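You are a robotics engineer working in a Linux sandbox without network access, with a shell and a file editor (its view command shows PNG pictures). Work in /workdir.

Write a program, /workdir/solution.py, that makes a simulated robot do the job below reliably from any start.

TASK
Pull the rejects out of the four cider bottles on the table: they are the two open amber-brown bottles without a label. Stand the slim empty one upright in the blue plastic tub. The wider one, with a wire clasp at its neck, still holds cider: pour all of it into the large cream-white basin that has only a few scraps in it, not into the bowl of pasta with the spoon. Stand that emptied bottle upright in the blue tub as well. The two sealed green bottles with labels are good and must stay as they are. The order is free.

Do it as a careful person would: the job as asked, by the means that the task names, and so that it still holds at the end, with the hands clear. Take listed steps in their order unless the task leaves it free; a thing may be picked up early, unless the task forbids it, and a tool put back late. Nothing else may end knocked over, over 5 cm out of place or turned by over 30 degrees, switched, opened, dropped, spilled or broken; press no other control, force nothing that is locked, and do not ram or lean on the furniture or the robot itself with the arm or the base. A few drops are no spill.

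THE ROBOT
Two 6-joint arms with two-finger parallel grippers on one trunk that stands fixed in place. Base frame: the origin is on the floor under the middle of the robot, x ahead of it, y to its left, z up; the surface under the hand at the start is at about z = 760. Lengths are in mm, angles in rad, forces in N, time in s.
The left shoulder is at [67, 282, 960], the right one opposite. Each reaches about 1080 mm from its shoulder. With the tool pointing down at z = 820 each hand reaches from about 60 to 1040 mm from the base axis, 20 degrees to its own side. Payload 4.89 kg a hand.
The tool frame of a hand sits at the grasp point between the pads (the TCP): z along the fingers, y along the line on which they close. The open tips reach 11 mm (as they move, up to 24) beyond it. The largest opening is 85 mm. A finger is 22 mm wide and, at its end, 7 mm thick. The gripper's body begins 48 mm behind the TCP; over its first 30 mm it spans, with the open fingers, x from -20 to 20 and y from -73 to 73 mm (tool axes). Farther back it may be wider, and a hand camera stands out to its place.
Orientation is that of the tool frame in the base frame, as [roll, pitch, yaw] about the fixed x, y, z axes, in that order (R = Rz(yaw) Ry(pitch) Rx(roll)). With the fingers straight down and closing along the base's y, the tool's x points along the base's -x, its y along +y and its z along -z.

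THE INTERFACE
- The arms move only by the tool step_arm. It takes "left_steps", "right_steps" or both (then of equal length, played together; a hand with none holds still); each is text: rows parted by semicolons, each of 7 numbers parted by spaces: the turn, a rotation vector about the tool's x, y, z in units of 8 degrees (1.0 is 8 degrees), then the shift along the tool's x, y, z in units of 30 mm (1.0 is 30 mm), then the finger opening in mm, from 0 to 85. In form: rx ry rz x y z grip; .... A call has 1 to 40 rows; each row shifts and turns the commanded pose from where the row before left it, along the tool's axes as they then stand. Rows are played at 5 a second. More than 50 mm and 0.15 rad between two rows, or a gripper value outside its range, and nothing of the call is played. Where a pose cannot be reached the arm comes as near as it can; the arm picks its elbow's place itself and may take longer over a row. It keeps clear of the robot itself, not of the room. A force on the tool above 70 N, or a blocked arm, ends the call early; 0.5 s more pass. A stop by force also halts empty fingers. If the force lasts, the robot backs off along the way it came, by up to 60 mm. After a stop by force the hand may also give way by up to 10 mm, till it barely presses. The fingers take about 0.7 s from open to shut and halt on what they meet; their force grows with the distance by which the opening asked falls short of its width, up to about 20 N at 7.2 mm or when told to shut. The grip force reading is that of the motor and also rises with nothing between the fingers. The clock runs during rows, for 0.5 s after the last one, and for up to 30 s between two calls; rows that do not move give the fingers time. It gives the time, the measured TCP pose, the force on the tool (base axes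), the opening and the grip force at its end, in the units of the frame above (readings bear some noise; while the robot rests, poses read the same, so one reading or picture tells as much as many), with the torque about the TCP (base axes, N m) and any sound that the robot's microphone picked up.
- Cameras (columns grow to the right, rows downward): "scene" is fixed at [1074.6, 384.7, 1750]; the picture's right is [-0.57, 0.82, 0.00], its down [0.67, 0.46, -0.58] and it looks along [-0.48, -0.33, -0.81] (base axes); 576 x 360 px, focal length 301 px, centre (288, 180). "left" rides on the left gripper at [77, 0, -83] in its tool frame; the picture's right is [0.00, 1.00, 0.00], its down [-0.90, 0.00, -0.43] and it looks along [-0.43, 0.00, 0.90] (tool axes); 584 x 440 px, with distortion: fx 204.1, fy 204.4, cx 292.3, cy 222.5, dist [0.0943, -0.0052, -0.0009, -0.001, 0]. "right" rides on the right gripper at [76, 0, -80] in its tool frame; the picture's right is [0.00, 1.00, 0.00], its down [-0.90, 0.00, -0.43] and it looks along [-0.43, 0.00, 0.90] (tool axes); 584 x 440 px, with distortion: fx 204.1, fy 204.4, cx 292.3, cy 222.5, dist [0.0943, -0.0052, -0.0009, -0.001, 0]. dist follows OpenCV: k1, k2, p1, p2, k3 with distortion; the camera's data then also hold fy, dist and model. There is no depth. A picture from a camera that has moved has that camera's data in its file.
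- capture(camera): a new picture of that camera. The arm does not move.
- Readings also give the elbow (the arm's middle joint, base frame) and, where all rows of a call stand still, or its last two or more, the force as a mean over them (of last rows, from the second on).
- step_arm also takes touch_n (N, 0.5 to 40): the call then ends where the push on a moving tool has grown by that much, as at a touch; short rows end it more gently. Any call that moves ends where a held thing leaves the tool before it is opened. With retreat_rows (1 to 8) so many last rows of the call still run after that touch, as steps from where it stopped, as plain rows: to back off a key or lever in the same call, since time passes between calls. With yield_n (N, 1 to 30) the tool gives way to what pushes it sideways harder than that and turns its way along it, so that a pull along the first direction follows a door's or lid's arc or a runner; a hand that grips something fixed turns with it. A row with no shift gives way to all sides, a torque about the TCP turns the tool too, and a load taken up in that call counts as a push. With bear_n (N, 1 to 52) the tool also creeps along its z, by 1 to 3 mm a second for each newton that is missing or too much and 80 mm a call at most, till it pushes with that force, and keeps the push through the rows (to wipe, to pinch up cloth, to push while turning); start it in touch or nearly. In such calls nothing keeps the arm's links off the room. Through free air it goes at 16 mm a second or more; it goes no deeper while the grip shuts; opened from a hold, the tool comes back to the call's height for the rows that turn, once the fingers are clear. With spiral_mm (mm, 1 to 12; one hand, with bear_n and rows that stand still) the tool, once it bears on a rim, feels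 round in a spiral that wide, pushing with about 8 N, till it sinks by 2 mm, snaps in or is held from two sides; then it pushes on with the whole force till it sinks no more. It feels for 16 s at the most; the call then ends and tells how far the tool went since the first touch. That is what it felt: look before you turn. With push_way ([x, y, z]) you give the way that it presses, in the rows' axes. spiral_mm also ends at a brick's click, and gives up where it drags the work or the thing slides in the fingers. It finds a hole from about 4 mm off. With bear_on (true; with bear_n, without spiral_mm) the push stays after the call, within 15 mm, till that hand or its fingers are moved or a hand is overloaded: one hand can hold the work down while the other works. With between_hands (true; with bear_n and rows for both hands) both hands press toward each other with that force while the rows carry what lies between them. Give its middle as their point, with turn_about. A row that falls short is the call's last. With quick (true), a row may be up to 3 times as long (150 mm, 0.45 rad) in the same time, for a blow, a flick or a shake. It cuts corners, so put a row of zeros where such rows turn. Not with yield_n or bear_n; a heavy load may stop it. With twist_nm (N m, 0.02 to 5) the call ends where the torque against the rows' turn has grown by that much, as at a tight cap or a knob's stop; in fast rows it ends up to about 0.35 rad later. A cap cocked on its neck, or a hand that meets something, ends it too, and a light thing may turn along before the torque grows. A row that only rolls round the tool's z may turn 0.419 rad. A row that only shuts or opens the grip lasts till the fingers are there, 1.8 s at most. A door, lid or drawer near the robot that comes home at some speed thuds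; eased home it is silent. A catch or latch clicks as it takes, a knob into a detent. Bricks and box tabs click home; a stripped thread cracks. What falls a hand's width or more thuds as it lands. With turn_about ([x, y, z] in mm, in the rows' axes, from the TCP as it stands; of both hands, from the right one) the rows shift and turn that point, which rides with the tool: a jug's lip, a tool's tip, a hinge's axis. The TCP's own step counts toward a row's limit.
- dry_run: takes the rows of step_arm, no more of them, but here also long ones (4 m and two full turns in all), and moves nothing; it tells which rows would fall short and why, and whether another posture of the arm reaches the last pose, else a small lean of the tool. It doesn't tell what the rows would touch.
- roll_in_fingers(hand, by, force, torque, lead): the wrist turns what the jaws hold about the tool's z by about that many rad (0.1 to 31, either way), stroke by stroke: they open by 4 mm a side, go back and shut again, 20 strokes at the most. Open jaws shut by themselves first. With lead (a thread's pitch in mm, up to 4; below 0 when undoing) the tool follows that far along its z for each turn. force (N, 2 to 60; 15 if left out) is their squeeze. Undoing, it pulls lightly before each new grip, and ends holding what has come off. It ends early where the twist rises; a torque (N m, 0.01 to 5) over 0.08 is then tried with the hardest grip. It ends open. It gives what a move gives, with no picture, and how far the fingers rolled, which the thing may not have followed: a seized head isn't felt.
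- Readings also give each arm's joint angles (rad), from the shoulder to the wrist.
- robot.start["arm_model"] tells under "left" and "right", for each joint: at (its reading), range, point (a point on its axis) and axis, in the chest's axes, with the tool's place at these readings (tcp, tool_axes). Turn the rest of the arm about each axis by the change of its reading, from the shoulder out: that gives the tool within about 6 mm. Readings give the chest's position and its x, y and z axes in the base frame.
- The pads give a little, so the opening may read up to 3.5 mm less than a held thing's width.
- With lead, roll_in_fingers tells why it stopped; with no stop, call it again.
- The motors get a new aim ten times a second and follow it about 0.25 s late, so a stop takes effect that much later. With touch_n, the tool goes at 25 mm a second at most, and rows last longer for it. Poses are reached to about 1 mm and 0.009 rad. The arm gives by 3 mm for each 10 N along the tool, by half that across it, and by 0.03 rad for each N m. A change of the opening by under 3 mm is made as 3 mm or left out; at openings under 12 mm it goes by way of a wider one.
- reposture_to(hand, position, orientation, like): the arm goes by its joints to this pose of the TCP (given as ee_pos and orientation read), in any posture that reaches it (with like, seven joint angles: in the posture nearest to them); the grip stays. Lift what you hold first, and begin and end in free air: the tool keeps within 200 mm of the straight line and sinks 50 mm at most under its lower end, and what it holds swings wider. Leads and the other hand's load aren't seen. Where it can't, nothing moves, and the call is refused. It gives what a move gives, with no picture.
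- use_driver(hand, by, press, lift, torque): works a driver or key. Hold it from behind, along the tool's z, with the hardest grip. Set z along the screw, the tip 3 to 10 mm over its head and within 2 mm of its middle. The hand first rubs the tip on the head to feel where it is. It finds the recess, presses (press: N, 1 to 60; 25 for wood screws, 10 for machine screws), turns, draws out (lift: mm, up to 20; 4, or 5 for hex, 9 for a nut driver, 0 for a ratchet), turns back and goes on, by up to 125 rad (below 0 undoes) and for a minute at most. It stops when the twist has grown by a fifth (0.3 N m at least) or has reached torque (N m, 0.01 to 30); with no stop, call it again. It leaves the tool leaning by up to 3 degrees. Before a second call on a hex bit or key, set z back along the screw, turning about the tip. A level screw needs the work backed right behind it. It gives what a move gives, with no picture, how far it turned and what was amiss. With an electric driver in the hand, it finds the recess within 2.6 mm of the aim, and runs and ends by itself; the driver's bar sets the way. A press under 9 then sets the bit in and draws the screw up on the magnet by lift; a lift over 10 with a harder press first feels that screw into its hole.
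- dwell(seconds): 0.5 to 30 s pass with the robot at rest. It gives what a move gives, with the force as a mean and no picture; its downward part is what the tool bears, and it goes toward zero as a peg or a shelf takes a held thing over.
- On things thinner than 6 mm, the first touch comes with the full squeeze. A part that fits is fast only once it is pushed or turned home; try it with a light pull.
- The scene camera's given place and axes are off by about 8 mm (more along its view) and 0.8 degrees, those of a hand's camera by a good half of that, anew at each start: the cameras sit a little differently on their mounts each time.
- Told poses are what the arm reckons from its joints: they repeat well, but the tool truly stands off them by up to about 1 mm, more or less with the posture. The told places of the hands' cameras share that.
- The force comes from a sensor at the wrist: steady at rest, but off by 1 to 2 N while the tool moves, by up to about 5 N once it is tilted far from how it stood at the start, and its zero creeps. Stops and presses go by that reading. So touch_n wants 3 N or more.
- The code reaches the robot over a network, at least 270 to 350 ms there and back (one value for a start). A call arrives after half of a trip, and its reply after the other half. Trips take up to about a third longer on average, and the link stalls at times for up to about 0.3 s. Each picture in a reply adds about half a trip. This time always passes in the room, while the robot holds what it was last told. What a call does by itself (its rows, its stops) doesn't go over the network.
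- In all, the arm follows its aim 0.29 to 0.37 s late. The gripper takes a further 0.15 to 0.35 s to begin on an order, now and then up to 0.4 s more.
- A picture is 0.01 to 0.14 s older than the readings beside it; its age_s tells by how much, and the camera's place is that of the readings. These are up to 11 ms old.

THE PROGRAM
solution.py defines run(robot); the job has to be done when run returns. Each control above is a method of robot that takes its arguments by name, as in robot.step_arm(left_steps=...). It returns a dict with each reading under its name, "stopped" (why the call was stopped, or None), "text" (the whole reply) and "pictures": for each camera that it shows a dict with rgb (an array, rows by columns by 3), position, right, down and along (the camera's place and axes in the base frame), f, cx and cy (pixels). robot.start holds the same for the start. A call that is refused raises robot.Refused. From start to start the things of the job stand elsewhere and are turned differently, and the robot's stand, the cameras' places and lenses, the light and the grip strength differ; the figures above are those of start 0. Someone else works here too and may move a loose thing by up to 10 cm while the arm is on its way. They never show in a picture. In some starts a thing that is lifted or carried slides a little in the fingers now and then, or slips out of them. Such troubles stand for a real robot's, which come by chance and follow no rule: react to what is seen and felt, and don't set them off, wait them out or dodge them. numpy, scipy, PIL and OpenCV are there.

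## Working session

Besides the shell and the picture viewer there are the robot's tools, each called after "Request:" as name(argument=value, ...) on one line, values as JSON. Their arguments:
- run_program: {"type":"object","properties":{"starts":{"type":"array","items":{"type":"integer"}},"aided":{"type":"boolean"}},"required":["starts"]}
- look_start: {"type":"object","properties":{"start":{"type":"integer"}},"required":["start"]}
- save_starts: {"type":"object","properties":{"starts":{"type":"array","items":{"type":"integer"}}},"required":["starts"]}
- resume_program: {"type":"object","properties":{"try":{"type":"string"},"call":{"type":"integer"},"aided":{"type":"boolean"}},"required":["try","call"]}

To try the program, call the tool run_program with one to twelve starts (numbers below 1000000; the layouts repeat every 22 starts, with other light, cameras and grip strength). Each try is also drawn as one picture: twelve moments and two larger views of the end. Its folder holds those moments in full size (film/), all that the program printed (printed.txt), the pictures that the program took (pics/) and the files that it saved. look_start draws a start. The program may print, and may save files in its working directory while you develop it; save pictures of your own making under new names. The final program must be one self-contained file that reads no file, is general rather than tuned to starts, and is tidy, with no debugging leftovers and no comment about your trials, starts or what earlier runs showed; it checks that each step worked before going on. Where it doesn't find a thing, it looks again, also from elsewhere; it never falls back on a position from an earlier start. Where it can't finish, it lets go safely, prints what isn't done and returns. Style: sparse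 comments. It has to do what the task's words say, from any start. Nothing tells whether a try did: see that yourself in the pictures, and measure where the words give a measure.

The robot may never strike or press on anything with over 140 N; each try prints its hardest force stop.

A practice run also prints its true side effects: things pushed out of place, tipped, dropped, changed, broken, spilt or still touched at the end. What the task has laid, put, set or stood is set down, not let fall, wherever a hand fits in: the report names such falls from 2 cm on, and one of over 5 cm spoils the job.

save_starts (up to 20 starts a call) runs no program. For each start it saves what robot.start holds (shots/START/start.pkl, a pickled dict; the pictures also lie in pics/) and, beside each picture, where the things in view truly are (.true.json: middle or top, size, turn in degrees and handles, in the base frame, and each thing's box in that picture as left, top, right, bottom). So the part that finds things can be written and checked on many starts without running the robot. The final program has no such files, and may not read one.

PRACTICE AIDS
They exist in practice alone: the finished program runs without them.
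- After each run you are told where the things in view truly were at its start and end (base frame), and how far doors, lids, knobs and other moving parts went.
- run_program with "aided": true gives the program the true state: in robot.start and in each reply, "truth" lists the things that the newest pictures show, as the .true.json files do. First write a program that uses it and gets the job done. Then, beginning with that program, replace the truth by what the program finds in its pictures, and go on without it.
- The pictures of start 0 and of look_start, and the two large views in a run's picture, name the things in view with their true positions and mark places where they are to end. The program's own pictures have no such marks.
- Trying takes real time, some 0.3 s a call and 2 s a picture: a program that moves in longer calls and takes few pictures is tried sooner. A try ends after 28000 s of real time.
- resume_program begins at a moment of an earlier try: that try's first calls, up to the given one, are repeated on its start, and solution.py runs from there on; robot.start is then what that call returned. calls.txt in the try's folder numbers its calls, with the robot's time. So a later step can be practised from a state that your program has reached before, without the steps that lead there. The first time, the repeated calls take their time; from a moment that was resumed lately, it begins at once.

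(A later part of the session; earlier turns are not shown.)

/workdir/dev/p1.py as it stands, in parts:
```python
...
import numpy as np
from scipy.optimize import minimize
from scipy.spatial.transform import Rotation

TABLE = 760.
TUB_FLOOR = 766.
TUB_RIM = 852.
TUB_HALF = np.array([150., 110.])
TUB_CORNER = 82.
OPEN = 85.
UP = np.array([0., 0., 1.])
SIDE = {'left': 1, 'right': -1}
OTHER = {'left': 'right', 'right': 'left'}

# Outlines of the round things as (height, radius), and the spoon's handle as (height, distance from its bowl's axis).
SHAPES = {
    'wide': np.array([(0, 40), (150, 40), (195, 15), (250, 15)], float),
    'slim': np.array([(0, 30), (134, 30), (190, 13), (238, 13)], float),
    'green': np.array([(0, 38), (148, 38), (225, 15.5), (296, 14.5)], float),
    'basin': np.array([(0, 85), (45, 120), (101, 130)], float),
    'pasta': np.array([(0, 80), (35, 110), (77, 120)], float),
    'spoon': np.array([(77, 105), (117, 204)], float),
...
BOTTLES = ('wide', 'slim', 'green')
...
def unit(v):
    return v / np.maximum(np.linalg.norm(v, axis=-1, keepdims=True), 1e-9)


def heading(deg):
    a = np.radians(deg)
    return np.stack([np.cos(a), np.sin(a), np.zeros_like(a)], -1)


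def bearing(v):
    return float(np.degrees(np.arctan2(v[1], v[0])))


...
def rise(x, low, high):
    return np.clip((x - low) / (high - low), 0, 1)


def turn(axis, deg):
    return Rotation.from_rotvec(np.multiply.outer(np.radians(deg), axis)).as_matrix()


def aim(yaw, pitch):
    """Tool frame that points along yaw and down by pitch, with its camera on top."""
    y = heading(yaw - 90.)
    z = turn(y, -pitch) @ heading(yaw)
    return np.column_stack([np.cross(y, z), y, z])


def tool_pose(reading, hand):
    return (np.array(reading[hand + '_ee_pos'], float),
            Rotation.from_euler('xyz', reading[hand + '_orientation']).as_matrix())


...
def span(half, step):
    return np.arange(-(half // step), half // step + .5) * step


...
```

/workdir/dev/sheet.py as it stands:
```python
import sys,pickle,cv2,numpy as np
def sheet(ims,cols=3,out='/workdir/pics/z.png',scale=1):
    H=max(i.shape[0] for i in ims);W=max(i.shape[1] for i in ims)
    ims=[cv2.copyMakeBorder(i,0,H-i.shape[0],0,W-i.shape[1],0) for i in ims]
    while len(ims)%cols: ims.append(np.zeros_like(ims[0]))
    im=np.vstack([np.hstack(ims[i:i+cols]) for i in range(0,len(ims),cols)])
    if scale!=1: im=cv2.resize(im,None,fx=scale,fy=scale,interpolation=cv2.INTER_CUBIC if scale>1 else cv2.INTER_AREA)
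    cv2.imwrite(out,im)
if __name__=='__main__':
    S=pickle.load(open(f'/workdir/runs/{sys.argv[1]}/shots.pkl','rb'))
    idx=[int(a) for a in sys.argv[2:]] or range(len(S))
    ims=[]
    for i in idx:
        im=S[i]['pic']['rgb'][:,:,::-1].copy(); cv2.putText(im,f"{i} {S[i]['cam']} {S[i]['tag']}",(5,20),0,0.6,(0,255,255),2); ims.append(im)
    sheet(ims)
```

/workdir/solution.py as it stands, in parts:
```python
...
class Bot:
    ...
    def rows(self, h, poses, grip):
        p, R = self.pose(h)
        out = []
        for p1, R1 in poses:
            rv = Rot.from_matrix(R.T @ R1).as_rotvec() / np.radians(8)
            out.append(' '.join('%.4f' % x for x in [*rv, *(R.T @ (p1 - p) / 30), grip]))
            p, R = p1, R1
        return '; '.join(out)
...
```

```bash
cd /workdir; python3 - <<'E'
import pickle,json,numpy as np
for s in range(0,40):
    st=pickle.load(open(f'shots/{s}/start.pkl','rb'))
    T=json.load(open(f'shots/{s}/pics/000_scene.true.json'))['things']
    print(s,st['left_ee_pos'],np.round(st['left_orientation'],2),st['right_ee_pos'],np.round(st['right_orientation'],2),st['chest position'],sorted({t['foot_top_z'][0] for t in T if 'foot_top_z' in t}), np.round(st['pictures']['scene']['position']))
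print([t for t in json.load(open(f'shots/1/pics/000_scene.true.json'))['things'] if 'foot_top_z' not in t])
E
```

```text
0 [468.3, 307.5, 1236.3] [3.14 0.   3.14] [532.0, -176.7, 1149.6] [-3.14  0.   -3.14] [-0.1, -0.0, 959.9] [760.0, 762.0] [1075.  385. 1750.]
1 [520.6, 208.2, 1184.7] [-3.14  0.    3.14] [516.2, -218.4, 1179.4] [3.14 0.   3.14] [-0.2, -0.0, 960.0] [760.0, 762.0, 764.0] [1149. -349. 1738.]
2 [495.8, 262.0, 1183.1] [ 3.14  0.   -3.14] [538.9, -154.4, 1159.6] [ 3.14  0.   -3.14] [0.1, -0.1, 959.9] [760.0, 762.0] [1074. -981. 1830.]
3 [528.1, 187.8, 1188.9] [ 3.14  0.   -3.14] [538.4, -155.8, 1143.5] [-3.14  0.    3.14] [-0.1, 0.1, 959.8] [760.0, 762.0] [1038.  969. 1668.]
4 [483.8, 283.6, 1178.3] [-3.14  0.   -3.14] [532.3, -175.8, 1180.7] [-3.14 -0.    3.14] [0.2, 0.2, 960.1] [760.0, 762.0, 764.0] [1119. -570. 1594.]
5 [522.6, 202.9, 1136.0] [3.14 0.   3.14] [557.1, -209.6, 1162.1] [ 3.14 -0.   -3.14] [0.3, 0.1, 960.1] [760.0, 761.0, 764.0] [1163. -606. 1613.]
6 [443.4, 168.5, 1228.3] [-3.14  0.    3.14] [519.2, -211.4, 1161.5] [-3.14  0.    3.14] [0.1, -0.1, 959.9] [760.0, 762.0] [1106. -514. 1718.]
7 [463.7, 313.9, 1199.7] [-3.14  0.    3.14] [533.0, -172.9, 1148.9] [-3.14  0.    3.14] [-0.1, -0.1, 960.1] [760.0, 762.0] [ 939. -506. 1696.]
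8 [488.9, 273.7, 1238.2] [ 3.14  0.   -3.14] [449.7, -151.1, 1226.1] [3.14 0.   3.14] [0.1, -0.0, 960.0] [760.0, 762.0] [1314. -446. 1747.]
9 [507.8, 237.1, 1227.0] [-3.14  0.   -3.14] [373.9, -105.1, 1237.4] [3.14 0.   3.14] [0.1, 0.1, 959.9] [760.0, 762.0] [1021.  346. 1763.]
10 [601.3, 396.9, 1159.4] [3.14 0.   3.14] [537.4, -159.0, 1172.0] [-3.14  0.   -3.14] [-0.0, -0.0, 959.7] [756.0, 760.0, 762.0, 764.0] [ 806. -888. 1519.]
11 [504.6, 243.6, 1216.5] [-3.14  0.   -3.14] [517.7, -214.3, 1159.9] [-3.14  0.   -3.14] [0.1, -0.1, 959.9] [760.0, 762.0] [ 612.  743. 1468.]
12 [536.0, 164.4, 1131.2] [-3.14  0.    3.14] [521.7, -205.2, 1205.9] [-3.14  0.    3.14] [0.1, 0.1, 960.0] [760.0, 762.0, 764.0] [ 509. -930. 1476.]
13 [512.5, 227.0, 1155.5] [3.14 0.   3.14] [454.8, -134.7, 1215.0] [ 3.14  0.   -3.14] [-0.0, 0.1, 960.2] [760.0, 762.0, 764.0] [1240. -625. 1559.]
14 [452.1, 143.1, 1190.8] [-3.14 -0.    3.14] [520.1, -208.8, 1145.3] [-3.14  0.   -3.14] [0.1, -0.0, 960.0] [760.0, 762.0] [1000. -883. 1598.]
15 [494.4, 263.7, 1180.3] [ 3.14  0.   -3.14] [519.3, -211.2, 1136.4] [3.14 0.   3.14] [-0.1, 0.2, 960.1] [760.0, 762.0, 764.0] [1163. -462. 1578.]
16 [536.3, 162.5, 1160.3] [-3.14  0.    3.14] [506.3, -240.1, 1171.3] [3.14 0.   3.14] [0.0, -0.2, 960.1] [760.0, 762.0, 764.0] [  513. -1244.  1714.]
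17 [506.8, 240.2, 1196.3] [3.14 0.   3.14] [501.4, -250.4, 1166.6] [3.14 0.   3.14] [0.1, -0.1, 960.0] [760.0, 762.0, 764.0] [ 766.  585. 1662.]
18 [521.8, 204.3, 1173.3] [-3.14  0.    3.14] [581.2, -222.3, 1131.9] [3.14 0.   3.14] [0.1, 0.1, 959.9] [760.0, 762.0, 764.0] [ 713.  522. 1669.]
19 [536.8, 163.0, 1141.6] [-3.14  0.   -3.14] [510.0, -232.9, 1142.2] [3.14 0.   3.14] [0.2, 0.0, 960.1] [760.0, 761.0, 764.0] [1410. -431. 1638.]
20 [484.0, 282.4, 1217.2] [-3.14  0.    3.14] [459.5, -117.6, 1184.1] [-3.14 -0.   -3.14] [0.1, -0.0, 960.0] [760.0, 762.0] [1238.   -8. 1750.]
21 [516.4, 217.6, 1194.6] [ 3.14  0.   -3.14] [512.7, -226.8, 1164.6] [-3.14  0.    3.14] [0.0, 0.0, 959.8] [760.0, 762.0] [ 914. -499. 1761.]
22 [481.4, 287.1, 1171.8] [-3.14  0.    3.14] [524.8, -197.1, 1191.8] [ 3.14  0.   -3.14] [0.1, -0.2, 959.8] [760.0, 762.0, 764.0] [ 980. -636. 1630.]
23 [557.7, 215.8, 1149.9] [-3.14  0.   -3.14] [514.9, -221.3, 1207.9] [ 3.14  0.   -3.14] [-0.1, 0.0, 960.0] [760.0, 762.0, 764.0] [1148. -354. 1737.]
24 [486.4, 277.4, 1143.2] [-3.14  0.    3.14] [524.6, -196.9, 1152.5] [-3.14  0.   -3.14] [0.1, -0.1, 960.0] [760.0, 762.0, 764.0] [ 667. -702. 1694.]
25 [599.7, 242.9, 1131.7] [3.14 0.   3.14] [501.8, -249.5, 1225.2] [ 3.14  0.   -3.14] [0.1, 0.2, 959.9] [756.0, 760.0, 762.0, 764.0] [ 983. -494. 1759.]
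26 [535.8, 386.9, 1228.1] [ 3.14  0.   -3.14] [379.9, -79.6, 1214.5] [3.14 0.   3.14] [-0.0, -0.0, 959.9] [760.0, 762.0] [ 757.  662. 1644.]
27 [529.2, 186.0, 1145.1] [ 3.14  0.   -3.14] [519.8, -210.5, 1167.1] [-3.14  0.    3.14] [0.0, 0.1, 959.9] [760.0, 761.0, 764.0] [ 996. -556. 1758.]
28 [591.1, 218.3, 1146.6] [-3.14  0.   -3.14] [445.2, -165.4, 1209.9] [3.14 0.   3.14] [0.1, -0.0, 959.9] [756.0, 760.0, 762.0, 764.0] [1148. -776. 1984.]
29 [560.0, 328.8, 1139.6] [-3.14  0.    3.14] [524.5, -196.5, 1201.6] [3.14 0.   3.14] [-0.2, 0.1, 959.9] [756.0, 760.0, 762.0, 764.0] [1016. -789. 1904.]
30 [522.3, 203.9, 1203.7] [3.14 0.   3.14] [450.3, -150.6, 1214.6] [3.14 0.   3.14] [-0.1, 0.1, 960.2] [760.0, 762.0] [1116. -672. 1689.]
31 [484.3, 282.3, 1186.9] [-3.14  0.    3.14] [523.1, -200.2, 1143.3] [-3.14 -0.   -3.14] [0.1, -0.1, 960.1] [760.0, 762.0, 764.0] [1038. -785. 1964.]
32 [552.4, 260.3, 1139.9] [-3.14  0.   -3.14] [542.0, -143.5, 1159.6] [-3.14  0.    3.14] [0.1, -0.0, 960.1] [760.0, 762.0, 764.0] [1267. -651. 2110.]
33 [625.7, 319.5, 1134.6] [-3.14 -0.    3.14] [529.0, -185.6, 1194.6] [-3.14 -0.    3.14] [0.0, -0.2, 959.8] [756.0, 760.0, 762.0, 764.0] [1108. -586. 1660.]
34 [455.2, 134.4, 1231.8] [3.14 0.   3.14] [492.5, -266.3, 1198.2] [-3.14 -0.   -3.14] [0.0, -0.0, 960.0] [760.0, 762.0] [ 765. -731. 1745.]
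35 [513.4, 222.1, 1179.4] [-3.14 -0.   -3.14] [461.3, -111.6, 1169.0] [-3.14  0.    3.14] [0.1, 0.1, 960.1] [760.0, 762.0, 764.0] [1226.  662. 1668.]
36 [558.3, 197.7, 1177.9] [-3.14 -0.    3.14] [512.7, -225.3, 1219.1] [-3.14  0.    3.14] [0.1, -0.0, 960.0] [760.0, 762.0, 764.0] [ 778. -970. 1526.]
37 [579.7, 313.2, 1181.3] [3.14 0.   3.14] [525.9, -194.4, 1144.5] [3.14 0.   3.14] [-0.2, -0.1, 959.8] [760.0, 762.0, 764.0] [1043. -477. 1655.]
38 [525.0, 196.3, 1161.6] [-3.14  0.    3.14] [527.8, -188.2, 1157.4] [3.14 0.   3.14] [-0.1, 0.2, 960.0] [760.0, 762.0, 764.0] [ 940. -856. 1668.]
39 [502.3, 248.6, 1176.1] [-3.14 -0.    3.14] [504.2, -244.5, 1151.6] [-3.14  0.    3.14] [-0.1, -0.1, 960.0] [760.0, 762.0, 764.0] [ 918. -670. 1711.]
[{'name': 'check place mat', 'centre': [637.0, 134.0, 762.0], 'corners': [[780.0, -85.0, 762.0], [775.0, 352.0, 762.0], [489.0, 362.0, 762.0], [494.0, -80.0, 762.0]], 'top_z': 774.0, 'own_corners': [[489.0, 362.0, 762.0], [494.0, -80.0, 762.0], [780.0, -85.0, 762.0], [775.0, 352.0, 762.0]], 'lies_open': 1.0, 'box': [234, 131, 407, 268]}]
```

```bash
cd /workdir/dev; cat > p2.py <<'E'


# ---------------------------------------------------------------- the arms and the room around them

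def base_of(hand):
    return np.array([60., 420. * SIDE[hand], 960.])


def raised(pose, by, back=0.):
    p, R = pose
    return p + by * UP - back * unit(R[:, 2] * (1, 1, 0)), R


def between(a, b, shares):
    spin = Rotation.from_matrix(a[1].T @ b[1]).as_rotvec()
    turned = a[1] @ Rotation.from_rotvec(np.outer(shares, spin)).as_matrix()
    return list(zip(a[0] + np.outer(shares, b[0] - a[0]), turned))


def line(*poses, step=36.):
    """Rows through the poses, eased at each of them; the first is left out."""
    path = []
    for a, b in zip(poses, poses[1:]):
        angle = np.degrees(Rotation.from_matrix(a[1].T @ b[1]).magnitude())
        count = int(1.2 * max(np.linalg.norm(b[0] - a[0]) / step, angle / 6)) + 1
        u = np.arange(1, count + 1) / count
        path += between(a, b, .6 * u + .4 * u * u * (3 - 2 * u))
    return path


def posture(hand, p, R):
    """Joint angles with the wrist above the tool, whether they can be reached, and balls around the links."""
    def dot(a, b):
        return (a * b).sum(-1)

    s, base, z = SIDE[hand], base_of(hand), R[..., 2]
    third = p - 242 * z
    radius = np.hypot(*(third - base)[:, :2].T)
    swing = np.arctan2(third[:, 1] - base[1], third[:, 0] - base[0]) + s * np.arcsin(134 / radius.clip(135))
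    ahead = heading(np.degrees(swing))
    across = np.cross(UP, ahead)
    link = unit(np.cross(across, z))
    second = third - 100 * link
    out, up = dot(second - base, ahead), second[:, 2] - base[2]
    elbow = np.arccos(((out ** 2 + up ** 2 - 425 ** 2 - 392 ** 2) / (2 * 425 * 392)).clip(-1, 1))
    shoulder = np.arctan2(out, up) - np.arctan2(392 * np.sin(elbow), 425 + 392 * np.cos(elbow))
    joints = np.column_stack([
        -s * swing, shoulder, 0 * swing, elbow,
        (np.arctan2(link[:, 2], dot(link, ahead)) + shoulder + elbow + 1.3) % (2 * np.pi) - 1.3,
        np.arctan2(dot(z, np.cross(across, link)), -s * dot(z, across)),
        -s * np.arctan2(dot(np.cross(R[..., 0], link), z), -dot(link, R[..., 0]))])
    reached = ((np.hypot(out, up) < 812) & (radius > 250) & (joints > JOINTS[0]).all(1) & (joints < JOINTS[1]).all(1))
    first = second + 127 * s * across
    bend = base + 425 * (np.sin(shoulder)[:, None] * ahead + np.cos(shoulder)[:, None] * UP)
    points = [second, (first + second) / 2] + [first + u * (bend - first) for u in np.linspace(0, 1, 7)]
    return joints, reached, np.concatenate([np.stack(points, 1), np.full((len(p), len(points), 1), 48.)], -1)


def bottle_balls(kind, foot, axis=UP):
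    shape = SHAPES[kind]
    height = np.linspace(shape[0, 1] / 2, shape[-1, 0] - 8, 13)
    radius = np.interp(height, *shape.T)
    if kind == 'wide':
        height, radius = np.r_[height, 232, 258], np.r_[radius, 24, 27]
    return np.c_[foot + np.outer(height, axis), radius]


def hand_balls(opening):
    y, tip = opening / 2, 12 + min(.25 * (OPEN - opening), 13)
    finger = np.array([(0, y + 3, tip - 8, 12), (0, y + 6, tip - 24, 13), (0, y + 11, tip - 40, 16),
                       (0, y + 15, tip - 56, 19), (0, .5 * y + 28, -70, 22), (0, 22, -66, 22), (0, 30, -92, 28)])
    middle = [(0, 0, z, 41) for z in range(-112, -275, -26)] + [(82, 0, -96, 27), (50, 0, -118, 24)]
    return np.vstack([finger, finger * (1, -1, 1, 1), middle])


def placed(balls, p, R):
    """Balls given in tool axes, at each of the poses."""
    centres = p[:, None] + balls[:, :3] @ R.transpose(0, 2, 1)
    return np.concatenate([centres, np.broadcast_to(balls[:, 3:], centres.shape[:2] + (1,))], -1)


def whole_arm(hand, pose, balls):
    p, R = pose[0][None], pose[1][None]
    return np.vstack([placed(balls, p, R)[0], posture(hand, p, R)[2][0]])


def distance(obstacle, points):
    """From each point to a thing, or to a set of balls."""
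    if isinstance(obstacle, np.ndarray):
        return (cdist(points, obstacle[:, :3]) - obstacle[:, 3]).min(1)
    kind, foot = obstacle.kind, obstacle.foot
    if kind in BOTTLES:
        return distance(bottle_balls(kind, foot), points)
    if kind == 'spoon':
        height, out = np.linspace(*SHAPES['spoon'], 10).T
        centres = foot + np.outer(height, UP) + np.outer(out, heading(obstacle.yaw))
        return distance(np.c_[centres, np.full(10, 8.)], points)
    if kind == 'tub':
        beyond = abs((points - foot) @ turn(UP, obstacle.yaw))[:, :2] - (TUB_HALF - TUB_CORNER)
        side, above = np.linalg.norm(beyond.clip(0), axis=1) - TUB_CORNER, points[:, 2] - TUB_RIM
    else:
        height, radius = SHAPES[kind][-1]
        side, above = np.hypot(*(points - foot)[:, :2].T) - radius, points[:, 2] - foot[2] - height
    return np.hypot(side.clip(0), above.clip(0)) + np.maximum(side, above).clip(None, 0)


def room(hand, path, balls, obstacles):
    """The clearance of the arm and the tool's balls at each pose; far below zero where it is out of reach."""
    p, R = map(np.array, zip(*path))
    _, reached, links = posture(hand, p, R)
    body = np.concatenate([placed(balls, p, R), links], 1).reshape(-1, 4)
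    gaps = np.min([body[:, 2] - TABLE] + [distance(o, body[:, :3]) for o in obstacles], 0) - body[:, 3]
    return np.where(reached, gaps.reshape(len(p), -1).min(1), -1000.)


def route(hand, start, goal, balls, obstacles, step):
    """A short way with room to spare: straight, or drawn back and lifted in between. None if there is none."""
    def via(share, back, lift):
        p, R = between(start, goal, [share])[0]
        return p + lift * UP - back * unit((p - base_of(hand)) * (1, 1, 0)), R

    detours = [[]] + [[via(share, back, lift) for share in shares]
                      for shares in ([0], [.2], [.5], [.8], [1], [0, 1])
                      for back in (0, 70, 140, 220, 320) for lift in (0, 50, 110, 180, 260) if back or lift]
    least = min(8., room(hand, [start], balls, obstacles)[0] - 2, room(hand, [goal], balls, obstacles)[0] - 2)
    best, best_score = None, -np.inf
    for detour in detours:
        path = line(start, *detour, goal, step=20)
        gaps = room(hand, path, balls, obstacles)
        along = np.linalg.norm(np.diff([start[0]] + [p for p, _ in path], axis=0), axis=1).cumsum()
        near_end = (50 - .5 * np.minimum(along, along[-1] - along)).clip(0)
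        score = min((gaps + near_end).min(), 60) - .04 * along[-1] - 2 * len(detour)
        if gaps.min() > max(least, -50) and score > best_score:
            best, best_score = detour, score
    return None if best is None else line(start, *best, goal, step=step)


# ---------------------------------------------------------------- planning the handling

@dataclass
class Grip:
    """How a hand takes a bottle: from which side, pointing how far down, and how high above its foot."""
    hand: str
    kind: str
    yaw: float
    pitch: float
    height: float

    @property
    def opening(self):
        return GRIPS[self.kind]['opening']

    def pose(self, foot):
        return foot + self.height * UP, aim(self.yaw, self.pitch)

    def approach(self, foot):
        """Hover, stand off, straight above, and around the bottle."""
        pose = self.pose(foot)
        return raised(pose, 210, 140), raised(pose, 100, 85), raised(pose, 80), pose

    def balls(self):
        axis = aim(0., self.pitch).T @ UP
        return np.vstack([hand_balls(GRIPS[self.kind]['width']), bottle_balls(self.kind, -self.height * axis, axis)])


def without(things, *names):
    return [thing for name, thing in things.items() if name not in names]


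def tub_spots(tub):
    return [np.r_[(tub.foot + 49 * end * heading(tub.yaw))[:2], TUB_FLOOR] for end in (1, -1)]


def plan_stand(grip, things, spots):
    """The best of the spots, and the grip turned to the side from which to set the bottle down there."""
    plans = []
    for spot, off in product(spots, span(48, 8)):
        turned = replace(grip, yaw=bearing(spot - base_of(grip.hand)) + off)
        down = turned.pose(spot)
        path = between(down, raised(down, 160), np.linspace(0, 1, 6))
        gap = min(room(grip.hand, path, hand_balls(grip.opening), without(things, grip.kind)).min(),
                  room(grip.hand, path, grip.balls(), without(things, grip.kind, 'tub'))[2:].min())
        plans.append((min(gap, 25) - .04 * abs(off), turned, spot))
    return max(plans, key=lambda plan: plan[0])


def pour_path(grip, basin, yaw, side, short, tilts):
    """The bottle rolls to one side about the way it is held, as low as the hand and its foot clear the rim."""
    tilts, ahead = np.asarray(tilts, float), heading(yaw)
    roll = turn(ahead, -side * tilts)
    R = roll @ aim(yaw, grip.pitch)
    upright = rise(tilts, 45, 0)[:, None]
    mouth = basin.foot - (30 + 60 * upright) * side * np.cross(UP, ahead) - (short + 70 * upright) * ahead
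    p = mouth - roll @ UP * (SHAPES[grip.kind][-1, 0] - grip.height)
    body = placed(grip.balls(), np.zeros_like(p), R)
    p[:, 2] = basin.foot[2] + SHAPES['basin'][-1, 0] + 24 - (body[..., 2] - body[..., 3]).min(1)
    return list(zip(p, R))


def plan_pour(grip, things):
    basin, plans = things['basin'], []
    for off, side, short in product(span(36, 9), (1, -1), (0, 25, 50)):
        way = bearing(basin.foot - base_of(grip.hand)) + off, side, short
        path = pour_path(grip, basin, *way, np.linspace(0, FULL_TILT, 15))
        gap = room(grip.hand, path, grip.balls(), without(things, grip.kind, 'basin', 'tub')).min()
        plans.append((min(gap, 40) - 15 - .05 * abs(off) - .1 * short - (side != SIDE[grip.hand]), way))
    return max(plans, key=lambda plan: plan[0])


def plan_grip(kind, things, to_pour=False):
    """The grip with most room, both here and at the tub, and low on the bottle in case it slides."""
    foot, limits, plans = things[kind].foot, GRIPS[kind], []
    for hand, off, pitch, height in product(SIDE, span(36, 6), limits['pitches'], limits['heights']):
        grip = Grip(hand, kind, bearing(foot - base_of(hand)) + off, pitch, height)
        poses = grip.approach(foot)
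        if not posture(hand, *map(np.array, zip(*poses, raised(poses[-1], LIFT))))[1].all():
            continue
        gap = room(hand, line(*poses, step=25), hand_balls(grip.opening), without(things, kind)).min()
        over_rim = TUB_FLOOR + height + 112 * np.sin(np.radians(pitch)) - 41 - TUB_RIM
        cost = .04 * abs(off) + .3 * (height - min(limits['heights'])) + .05 * pitch
        plans.append((min(gap, 25), min(over_rim, 18), cost, grip))
    plans.sort(key=lambda plan: plan[2] - min(plan[0], plan[1] + 7))
    best = -np.inf, None
    for hand in SIDE:
        for gap, _, cost, grip in [plan for plan in plans if plan[3].hand == hand][:6]:
            gap = min(gap, plan_stand(grip, things, tub_spots(things['tub']))[0] + 7)
            if to_pour and plan_pour(grip, things)[0] < 0:
                cost += 20
            if gap > 0 and gap - cost > best[0]:
                best = gap - cost, grip
    return best
E
python3 - <<'E'
import re
s=open('/workdir/dev/p1.py').read()
s=s.replace("from scipy.optimize import minimize\n","from scipy.optimize import minimize\nfrom scipy.spatial.distance import cdist\n")
s=s.replace("""OTHER = {'left': 'right', 'right': 'left'}
""","""OTHER = {'left': 'right', 'right': 'left'}
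JOINTS = np.array([(-3., -1.6, -1., .05, -1.1, -2.9, -2.98), (3., 1.9, 1., 2.8, 4.7, -.3, 2.98)])
LIFT = 100.
FULL_TILT = 140.
GRIPS = {
    'wide': dict(opening=OPEN, width=80., pitches=(0., 5., 10., 15., 20.), heights=(122., 128., 134., 140., 146., 152.)),
    'slim': dict(opening=56., width=26., pitches=(0., 10., 20., 30., 40.), heights=(205.,)),
}
""")
open('/workdir/dev/p1.py','w').write(s)
E
cat > t_plan.py <<'E'
exec(open('p1.py').read()+open('p2.py').read())
import pickle,time,json,sys
DATA=pickle.load(open('data.pkl','rb'))
for s in (1,10,11,13):
    import glob
    for f in glob.glob(f'../shots/{s}/pics/*.true.json'):
        for t in json.load(open(f))['things']:
            if t['name'] in('pasta bowl','serving spoon'): print(s,t)
E
python3 t_plan.py; grep -l "pasta bowl" ../shots/*/pics/*.true.json | cut -d/ -f3 | sort -nu | tr '\n' ' '
```

```text
10 {'name': 'serving spoon', 'centre': [860.0, 376.0, 825.0], 'size': [62.0, 288.0, 14.0], 'yaw': 6.0, 'tilt': 25, 'foot_top_z': [756.0, 894.0], 'handles': [[871.0, 309.0, 854.0]], 'box': [357, 124, 378, 134]}
10 {'name': 'serving spoon', 'centre': [860.0, 376.0, 825.0], 'size': [62.0, 288.0, 14.0], 'yaw': 6.0, 'tilt': 25, 'foot_top_z': [756.0, 894.0], 'handles': [[871.0, 309.0, 854.0]], 'box': [458, 268, 542, 323]}
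10 {'name': 'serving spoon', 'centre': [860.0, 376.0, 825.0], 'size': [62.0, 288.0, 14.0], 'yaw': 6.0, 'tilt': 25, 'foot_top_z': [756.0, 894.0], 'handles': [[871.0, 309.0, 854.0]], 'box': [229, 248, 334, 299]}
```

```bash
cd /workdir/dev; cat > e3.py <<'E'

import pickle, time
def run(robot):
    last = robot.start
    shots = []
    def play(hand, path):
        nonlocal last
        p, R = tool_pose(last, hand); rows = []
        for p1, R1 in path:
            rv = Rotation.from_matrix(R.T @ R1).as_rotvec(degrees=True) / 8
            rows.append(' '.join('%.4f' % x for x in [*rv, *(R.T @ (p1 - p) / 30), 85])); p, R = p1, R1
        last = robot.step_arm(**{hand + '_steps': '; '.join(rows)})
        print(hand, last['time'], (tool_pose(last, hand)[0] - p).round(1), last['stopped'], last[hand + '_joint angles'])
    def look(cam, tag):
        r = robot.capture(camera=cam)
        shots.append(dict(tag=tag, cam=cam, pic=r['pictures'][cam], reply={k: v for k, v in last.items() if k != 'pictures'}, truth=r.get('truth')))
    t = time.time()
    for hand in ('right', 'left'):
        p, R = np.array([560., 280. * SIDE[hand], 1250.]), aim(0., 45.)
        last = robot.reposture_to(hand=hand, position=p.tolist(), orientation=Rotation.from_matrix(R).as_euler('xyz').tolist(), like=posture(hand, p[None], R[None])[0][0].tolist())
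        print(hand, last['time'], last['stopped'])
        look(hand, 'a')
        if hand == 'right':
            play(hand, line(tool_pose(last, hand), (np.array([500., -700., 1240.]), aim(60., 25.)), step=40)); look(hand, 'post')
    play('left', line(tool_pose(last, 'left'), (np.array([620., -20., 1240.]), aim(0., 40.)), step=40)); look('left', 'b'); look('scene', 'b')
    pickle.dump(dict(start={k: v for k, v in robot.start.items()}, shots=shots), open('shots.pkl', 'wb'))
    print('real', time.time() - t)
E
cat p1.py p2.py e3.py > ../solution.py; python3 -c "
exec(open('../solution.py').read())
for h in SIDE:
    p, R = np.array([560., 280. * SIDE[h], 1250.]), aim(0., 45.)
    print(posture(h,p[None],R[None])[:2])
print(posture('right',np.array([[500., -700., 1240.]]), aim(60., 25.)[None])[:2])
print(posture('left',np.array([[620., -20., 1240.]]), aim(0., 40.)[None])[:2])
import pickle
for s in pickle.load(open('../runs/005_start0/shots.pkl','rb'))[:20:3]:
    h='left'; p,R=tool_pose(s['reply'],h); q,ok,_=posture(h,p[None],R[None]); print(q.round(2),ok,s['reply'][h+'_joint angles'])
"
```

```text
(array([[ 0.01817443,  0.05917425, -0.        ,  1.23364643, -1.06345639,
        -1.58364723,  0.01285197]]), array([ True]))
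(array([[ 0.01817443,  0.05917425,  0.        ,  1.23364643, -1.06345639,
        -1.58364723,  0.01285197]]), array([ True]))
(array([[-1.1935509 ,  0.57316427, -0.        ,  1.13780988,  3.92588591,
        -0.78071484, -2.65151321]]), array([ True]))
(array([[ 0.63147381,  0.77835539, -0.        ,  0.25032921,  4.93627549,
        -2.04005234,  0.4394579 ]]), array([False]))
[[ 0.02  0.06 -0.    1.23 -1.06 -1.59  0.01]] [ True] [0.019, 0.058, 0.0, 1.234, -1.061, -1.587, 0.012]
[[ 0.29  0.44 -0.    0.85 -0.91 -1.8  -0.71]] [ True] [0.286, 0.442, 0.0, 0.855, -0.906, -1.805, -0.707]
[[-0.1   0.57  0.    1.88  0.96 -1.47  0.01]] [ True] [-0.103, 0.567, 0.0, 1.878, 0.962, -1.47, 0.012]
[[-0.08  0.79  0.    1.15  0.12 -1.49 -0.01]] [ True] [-0.08, 0.794, 0.0, 1.154, 0.115, -1.492, -0.016]
[[-0.08  0.84  0.    1.19  0.19 -1.48 -0.03]] [ True] [-0.082, 0.838, 0.0, 1.189, 0.19, -1.484, -0.028]
[[ 0.77  0.75 -0.    1.34  0.4  -1.1   1.09]] [ True] [0.77, 0.752, 0.0, 1.344, 0.403, -1.101, 1.093]
[[ 0.77  0.74 -0.    1.41  0.61 -1.08  1.66]] [ True] [0.775, 0.744, 0.0, 1.414, 0.614, -1.08, 1.665]
```

```bash
cd /workdir/dev; sed -i 's/+ shoulder + elbow + 1.3) % (2 \* np.pi) - 1.3,/+ shoulder + elbow + np.pi) % (2 * np.pi) - np.pi,/; ' p2.py; sed -i 's/2.8, 4.7, -.3/2.8, 2.5, -.3/' p1.py; python3 -c "
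exec(open('p1.py').read()+open('p2.py').read())
import pickle
S=pickle.load(open('../runs/005_start0/shots.pkl','rb'))
for i in (2,15):
  for h in SIDE:
    p,R=tool_pose(S[i]['reply'],h); print(i,h,p,bearing(R[:,2]),np.degrees(np.arcsin(-R[2,2])),S[i]['reply'][h+'_joint angles'])
def t(h,p,y,a):
    q,ok,_=posture(h,np.array([p],float),aim(float(y),float(a))[None]); print(h,p,y,a,q.round(2),ok)
for a in (20,30,35,40):
    t('left',(620,-20,1240),0,a); t('left',(620,-20,1200),-15,a); t('left',(600,0,1200),-10,a)
for y in (0,15,30,45):
  for a in (10,20,30,40):
    t('right',(480,-680,1220),y,a)
"; python3 sheet.py 005_start0 15 17 19 21 11 23
```

```text
2 left [ 631.2   29.5 1230.5] -0.39919852680315404 40.38045032401228 [0.543, 0.599, 0.0, 0.588, -1.164, -1.97, 0.374]
2 right [ 538.  -434.3 1231.4] 23.888271135951467 35.696899618750265 [-0.747, -0.047, 0.0, 1.525, -1.161, -0.73, -0.871]
15 left [ 487.8 -333.6  948.5] -71.13373052002969 6.184323126424934 [0.77, 0.752, 0.0, 1.344, 0.403, -1.101, 1.093]
15 right [ 538.2 -434.5 1231.2] 23.888271135951467 35.696899618750265 [-0.747, -0.047, 0.0, 1.525, -1.161, -0.73, -0.873]
left (620, -20, 1240) 0 20 [[ 0.68  0.47 -0.    0.91 -0.63 -2.2   0.27]] [ True]
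left (620, -20, 1200) -15 20 [[ 0.58  0.33 -0.    1.21 -0.4  -1.87  0.11]] [ True]
left (600, 0, 1200) -10 20 [[ 0.6   0.29 -0.    1.26 -0.4  -1.97  0.16]] [ True]
left (620, -20, 1240) 0 30 [[ 0.66  0.58 -0.    0.66 -0.96 -2.13  0.37]] [ True]
left (620, -20, 1200) -15 30 [[ 0.57  0.42 -0.    1.   -0.69 -1.83  0.16]] [ True]
left (600, 0, 1200) -10 30 [[ 0.59  0.37 -0.    1.07 -0.69 -1.93  0.22]] [ True]
left (620, -20, 1240) 0 35 [[ 0.65  0.66 -0.    0.49 -1.14 -2.09  0.41]] [False]
left (620, -20, 1200) -15 35 [[ 0.56  0.47 -0.    0.89 -0.84 -1.81  0.17]] [ True]
left (600, 0, 1200) -10 35 [[ 0.58  0.42 -0.    0.97 -0.83 -1.9   0.24]] [ True]
left (620, -20, 1240) 0 40 [[ 0.63  0.78 -0.    0.25 -1.35 -2.04  0.44]] [False]
left (620, -20, 1200) -15 40 [[ 0.55  0.54 -0.    0.76 -0.99 -1.79  0.19]] [ True]
left (600, 0, 1200) -10 40 [[ 0.57  0.48 -0.    0.85 -0.98 -1.87  0.26]] [ True]
right (480, -680, 1220) 0 10 [[-1.4  -0.07 -0.    1.77 -0.66 -0.25 -0.78]] [False]
right (480, -680, 1220) 0 20 [[-1.36 -0.02 -0.    1.68 -0.97 -0.41 -1.01]] [ True]
right (480, -680, 1220) 0 30 [[-1.3   0.01 -0.    1.56 -1.13 -0.58 -1.07]] [False]
right (480, -680, 1220) 0 40 [[-1.23  0.06 -0.    1.44 -1.26 -0.76 -1.07]] [False]
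right (480, -680, 1220) 15 10 [[-1.4   0.19 -0.    1.81 -1.64 -0.2  -2.08]] [False]
right (480, -680, 1220) 15 20 [[-1.37  0.16 -0.    1.65 -1.5  -0.35 -1.76]] [False]
right (480, -680, 1220) 15 30 [[-1.32  0.16 -0.    1.51 -1.49 -0.52 -1.6 ]] [False]
right (480, -680, 1220) 15 40 [[-1.26  0.18 -0.    1.38 -1.52 -0.7  -1.49]] [False]
right (480, -680, 1220) 30 10 [[-1.37  0.29 -0.    1.8  -2.12 -0.37 -2.66]] [False]
right (480, -680, 1220) 30 20 [[-1.35  0.29 -0.    1.61 -1.92 -0.46 -2.3 ]] [False]
right (480, -680, 1220) 30 30 [[-1.3   0.29 -0.    1.46 -1.81 -0.58 -2.05]] [False]
right (480, -680, 1220) 30 40 [[-1.25  0.29 -0.    1.32 -1.77 -0.72 -1.88]] [False]
right (480, -680, 1220) 45 10 [[-1.31  0.4  -0.    1.66 -2.32 -0.55 -2.85]] [False]
right (480, -680, 1220) 45 20 [[-1.29  0.4  -0.    1.51 -2.16 -0.61 -2.59]] [False]
right (480, -680, 1220) 45 30 [[-1.26  0.4  -0.    1.36 -2.05 -0.69 -2.37]] [False]
right (480, -680, 1220) 45 40 [[-1.21  0.4  -0.    1.22 -1.98 -0.8  -2.19]] [False]
```

View /workdir/pics/z.png

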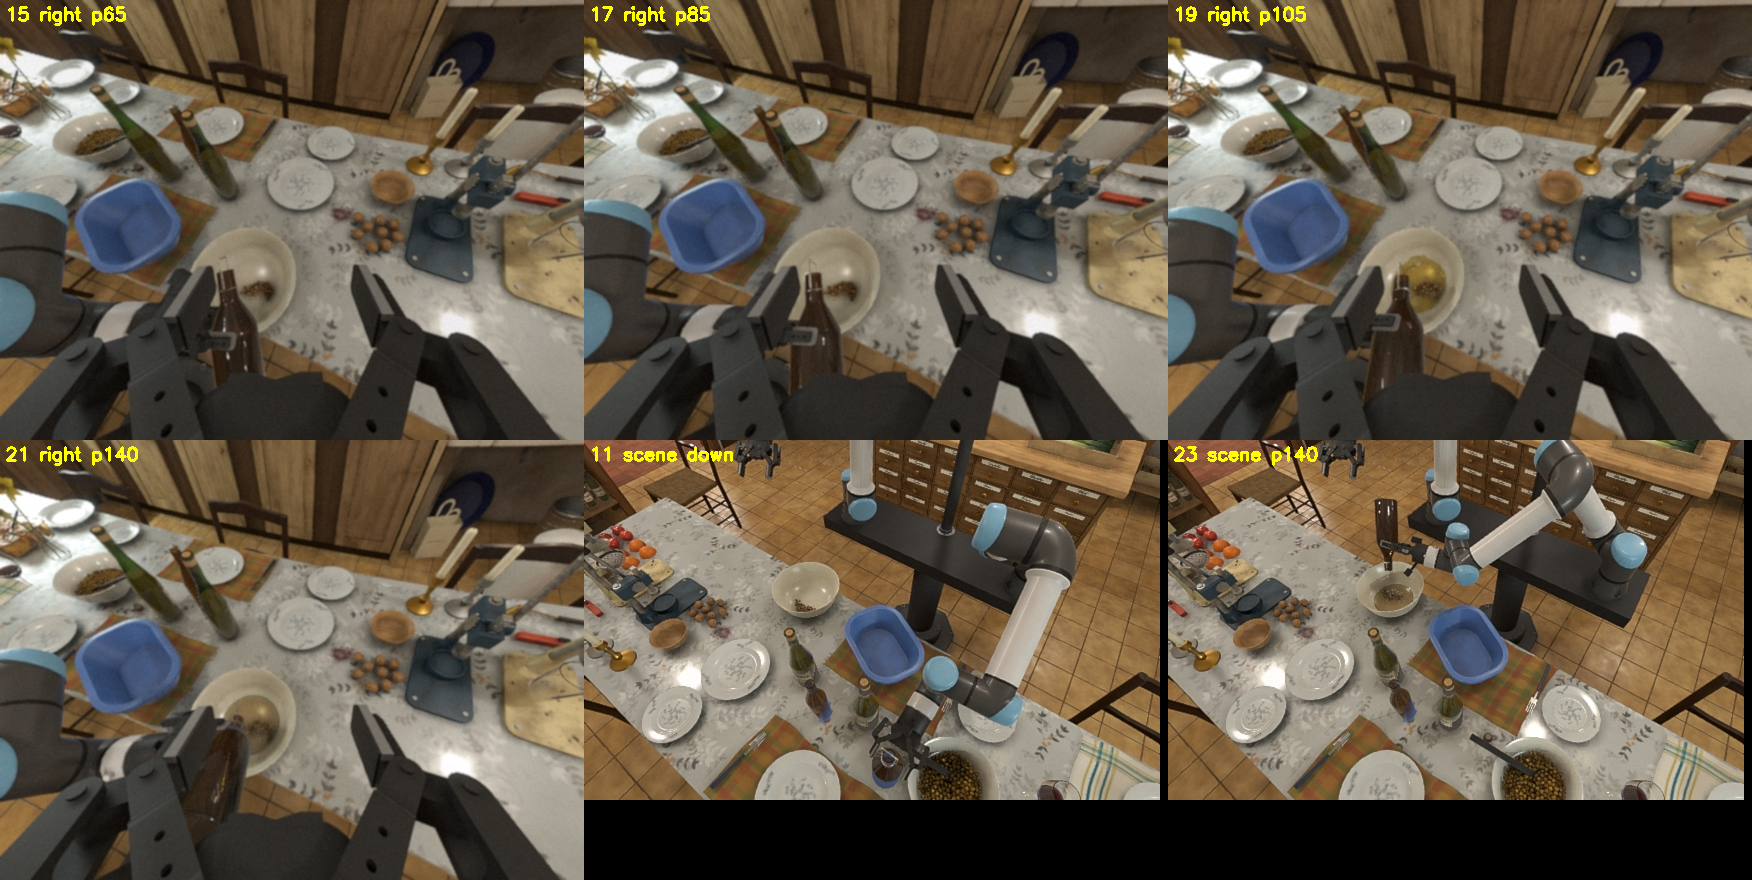

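```bash
cd /workdir/dev; cat > e3.py <<'E'

import pickle, time
def looking_down(hand, x, y, z, forward, inward):
    s = SIDE[hand]
    return np.array([x, y * s, z], float), turn(heading(0.), -s * inward) @ turn(heading(90.), -forward) @ np.diag([-1., 1, -1])

def run(robot):
    last = robot.start
    shots = []
    def play(hand, path):
        nonlocal last
        p, R = tool_pose(last, hand); rows = []
        for p1, R1 in path:
            rv = Rotation.from_matrix(R.T @ R1).as_rotvec(degrees=True) / 8
            rows.append(' '.join('%.4f' % x for x in [*rv, *(R.T @ (p1 - p) / 30), 85])); p, R = p1, R1
        last = robot.step_arm(**{hand + '_steps': '; '.join(rows)})
        print(hand, last['time'], (tool_pose(last, hand)[0] - p).round(1), last['stopped'], last[hand + '_joint angles'])
    def look(cam, tag):
        r = robot.capture(camera=cam)
        shots.append(dict(tag=tag, cam=cam, pic=r['pictures'][cam], reply={k: v for k, v in last.items() if k != 'pictures'}, truth=r.get('truth')))
    t = time.time()
    play('right', line(tool_pose(last, 'right'), looking_down('right', 680, 220, 1260, 35, 0), step=40)); look('right', 'a')
    play('right', line(tool_pose(last, 'right'), looking_down('right', 520, 640, 1280, 10, 25), step=40)); look('right', 'post')
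    hand = 'left'
    p, R = np.array([560., 280. * SIDE[hand], 1250.]), aim(0., 45.)
    last = robot.reposture_to(hand=hand, position=p.tolist(), orientation=Rotation.from_matrix(R).as_euler('xyz').tolist(), like=posture(hand, p[None], R[None])[0][0].tolist())
    print(hand, last['time'], last['stopped'])
    look(hand, 'a')
    play('left', line(tool_pose(last, 'left'), (np.array([610., 0., 1200.]), aim(-8., 38.)), step=40)); look('left', 'b'); look('scene', 'b')
    pickle.dump(dict(start={k: v for k, v in robot.start.items()}, shots=shots), open('shots.pkl', 'wb'))
    print('real', time.time() - t)
E
cat p1.py p2.py e3.py > ../solution.py
```

```text
(no output)
```

Request:
run_program(starts=[8,12,9,6], aided=true)

```text
start 8: the program ran to its end; ended at 16 s after 9 calls; force stops 0; side effects: none; picture: runs/006_start8/film.png
truly, at the start (base frame, mm): empty bottle middle [900.0, 19.0, 879.0], turned 60.0 degrees; washing up bowl middle [654.0, -27.0, 808.0], turned -95.0 degrees; table cider bottle middle [1090.0, 460.0, 885.0], turned 136.0 degrees; pomace basin middle [620.0, -344.0, 811.0], turned -176.0 degrees; cider bottle middle [862.0, 177.0, 908.0], turned -23.0 degrees; cider bottle middle [860.0, -100.0, 908.0], turned 30.0 degrees
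truly, at the end (base frame, mm): empty bottle middle [900.0, 19.0, 879.0], turned 60.0 degrees; washing up bowl middle [654.0, -27.0, 808.0], turned -95.0 degrees; table cider bottle middle [1090.0, 460.0, 885.0], turned 136.0 degrees; pomace basin middle [620.0, -344.0, 811.0], turned -176.0 degrees; cider bottle middle [862.0, 177.0, 908.0], turned -23.0 degrees; cider bottle middle [860.0, -100.0, 908.0], turned 30.0 degrees
right 2.4 [-0.4  0.1  0.2] None [0.133, 0.07, 0.0, 1.456, 2.131, 1.646, 0.11]
right 6.8 [ 0.2  0.  -1. ] None [-0.913, 0.101, 0.0, 1.115, 0.977, 1.162, -0.923]
left 12.0 None
left 15.2 [ 0.7  0.1 -0.4] None [0.576, 0.494, 0.0, 0.846, -0.942, -1.913, 0.283]
real 42.67701768875122

start 12: the program ran to its end; ended at 16 s after 9 calls; force stops 0; side effects: none; picture: runs/006_start12/film.png
truly, at the start (base frame, mm): empty bottle middle [912.0, -38.0, 879.0], turned 175.0 degrees; washing up bowl middle [676.0, -15.0, 807.0], turned -4.0 degrees; table cider bottle middle [994.0, 238.0, 885.0], turned -90.0 degrees; pomace basin middle [678.0, -411.0, 811.0], turned 11.0 degrees; cider bottle middle [936.0, 77.0, 908.0], turned -28.0 degrees; cider bottle middle [932.0, -163.0, 908.0], turned -179.0 degrees; table fork middle [641.0, 287.0, 768.0], turned -85.0 degrees; check place mat middle [686.0, 83.0, 762.0], its own corners [[539.0, 312.0, 762.0], [543.0, -130.0, 762.0], [829.0, -135.0, 763.0], [826.0, 301.0, 762.0]], 100% lying open
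truly, at the end (base frame, mm): empty bottle middle [912.0, -38.0, 879.0], turned 175.0 degrees; washing up bowl middle [676.0, -15.0, 807.0], turned -4.0 degrees; table cider bottle middle [994.0, 238.0, 885.0], turned -90.0 degrees; pomace basin middle [678.0, -411.0, 811.0], turned 11.0 degrees; cider bottle middle [936.0, 77.0, 908.0], turned -28.0 degrees; cider bottle middle [932.0, -163.0, 908.0], turned -179.0 degrees
right 2.5 [-0.4 -0.2  0. ] None [0.134, 0.07, 0.0, 1.456, 2.131, 1.649, 0.108]
right 6.9 [ 0.2 -0.2 -2.3] None [-0.913, 0.106, 0.0, 1.112, 0.97, 1.162, -0.925]
left 12.1 None
left 15.3 [-1.  -0.2 -0.4] None [0.574, 0.494, 0.0, 0.843, -0.951, -1.908, 0.283]
real 39.91900825500488

start 9: the program ran to its end; ended at 17 s after 9 calls; force stops 0; side effects: none; picture: runs/006_start9/film.png
truly, at the start (base frame, mm): empty bottle middle [860.0, -20.0, 879.0], turned -90.0 degrees; washing up bowl middle [631.0, 79.0, 807.0], turned 83.0 degrees; table cider bottle middle [944.0, 288.0, 885.0], turned -90.0 degrees; pomace basin middle [590.0, -259.0, 811.0], turned -98.0 degrees; cider bottle middle [845.0, 76.0, 908.0], turned -160.0 degrees; cider bottle middle [873.0, -103.0, 908.0], turned -87.0 degrees
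truly, at the end (base frame, mm): empty bottle middle [860.0, -20.0, 879.0], turned -90.0 degrees; washing up bowl middle [631.0, 79.0, 807.0], turned 83.0 degrees; table cider bottle middle [944.0, 288.0, 885.0], turned -90.0 degrees; pomace basin middle [590.0, -259.0, 811.0], turned -98.0 degrees; cider bottle middle [845.0, 76.0, 908.0], turned -160.0 degrees; cider bottle middle [873.0, -103.0, 908.0], turned -87.0 degrees
right 2.9 [-0.8 -0.2  0.2] None [0.134, 0.07, 0.0, 1.454, 2.128, 1.648, 0.105]
right 7.3 [-1.7  1.1 -2.5] None [-0.916, 0.099, 0.0, 1.122, 0.974, 1.161, -0.923]
left 12.6 None
left 16.0 [0.2 0.2 0.1] None [0.574, 0.494, 0.0, 0.843, -0.948, -1.909, 0.281]
real 42.47307062149048

start 6: the program ran to its end; ended at 17 s after 9 calls; force stops 0; side effects: none; picture: runs/006_start6/film.png
truly, at the start (base frame, mm): empty bottle middle [853.0, -177.0, 879.0], turned -98.0 degrees; washing up bowl middle [616.0, 81.0, 807.0], turned -10.0 degrees; table cider bottle middle [944.0, 238.0, 885.0], turned -90.0 degrees; pomace basin middle [626.0, -338.0, 811.0], turned 12.0 degrees; cider bottle middle [890.0, 60.0, 908.0], turned 133.0 degrees; cider bottle middle [951.0, -155.0, 908.0], turned 168.0 degrees
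truly, at the end (base frame, mm): empty bottle middle [853.0, -177.0, 879.0], turned -98.0 degrees; washing up bowl middle [616.0, 81.0, 807.0], turned -10.0 degrees; table cider bottle middle [944.0, 238.0, 885.0], turned -90.0 degrees; pomace basin middle [626.0, -338.0, 811.0], turned 12.0 degrees; cider bottle middle [890.0, 60.0, 908.0], turned 133.0 degrees; cider bottle middle [951.0, -155.0, 908.0], turned 168.0 degrees; check place mat middle [636.0, 83.0, 761.0], its own corners [[489.0, 312.0, 762.0], [491.0, -129.0, 762.0], [777.0, -140.0, 763.0], [775.0, 302.0, 762.0]], 100% lying open
right 2.4 [-0.1  0.1  0.4] None [0.134, 0.07, 0.0, 1.456, 2.133, 1.648, 0.112]
right 6.7 [0.1 0.  0.1] None [-0.913, 0.105, 0.0, 1.108, 0.972, 1.166, -0.925]
left 12.1 None
left 15.4 [-1.1 -0.  -0.6] None [0.576, 0.494, 0.0, 0.845, -0.948, -1.913, 0.279]
real 42.970478534698486
```

```bash
ls /workdir/runs
```

```text
003_start0
004_start0
005_start0
006_start12
006_start6
006_start8
006_start9
```

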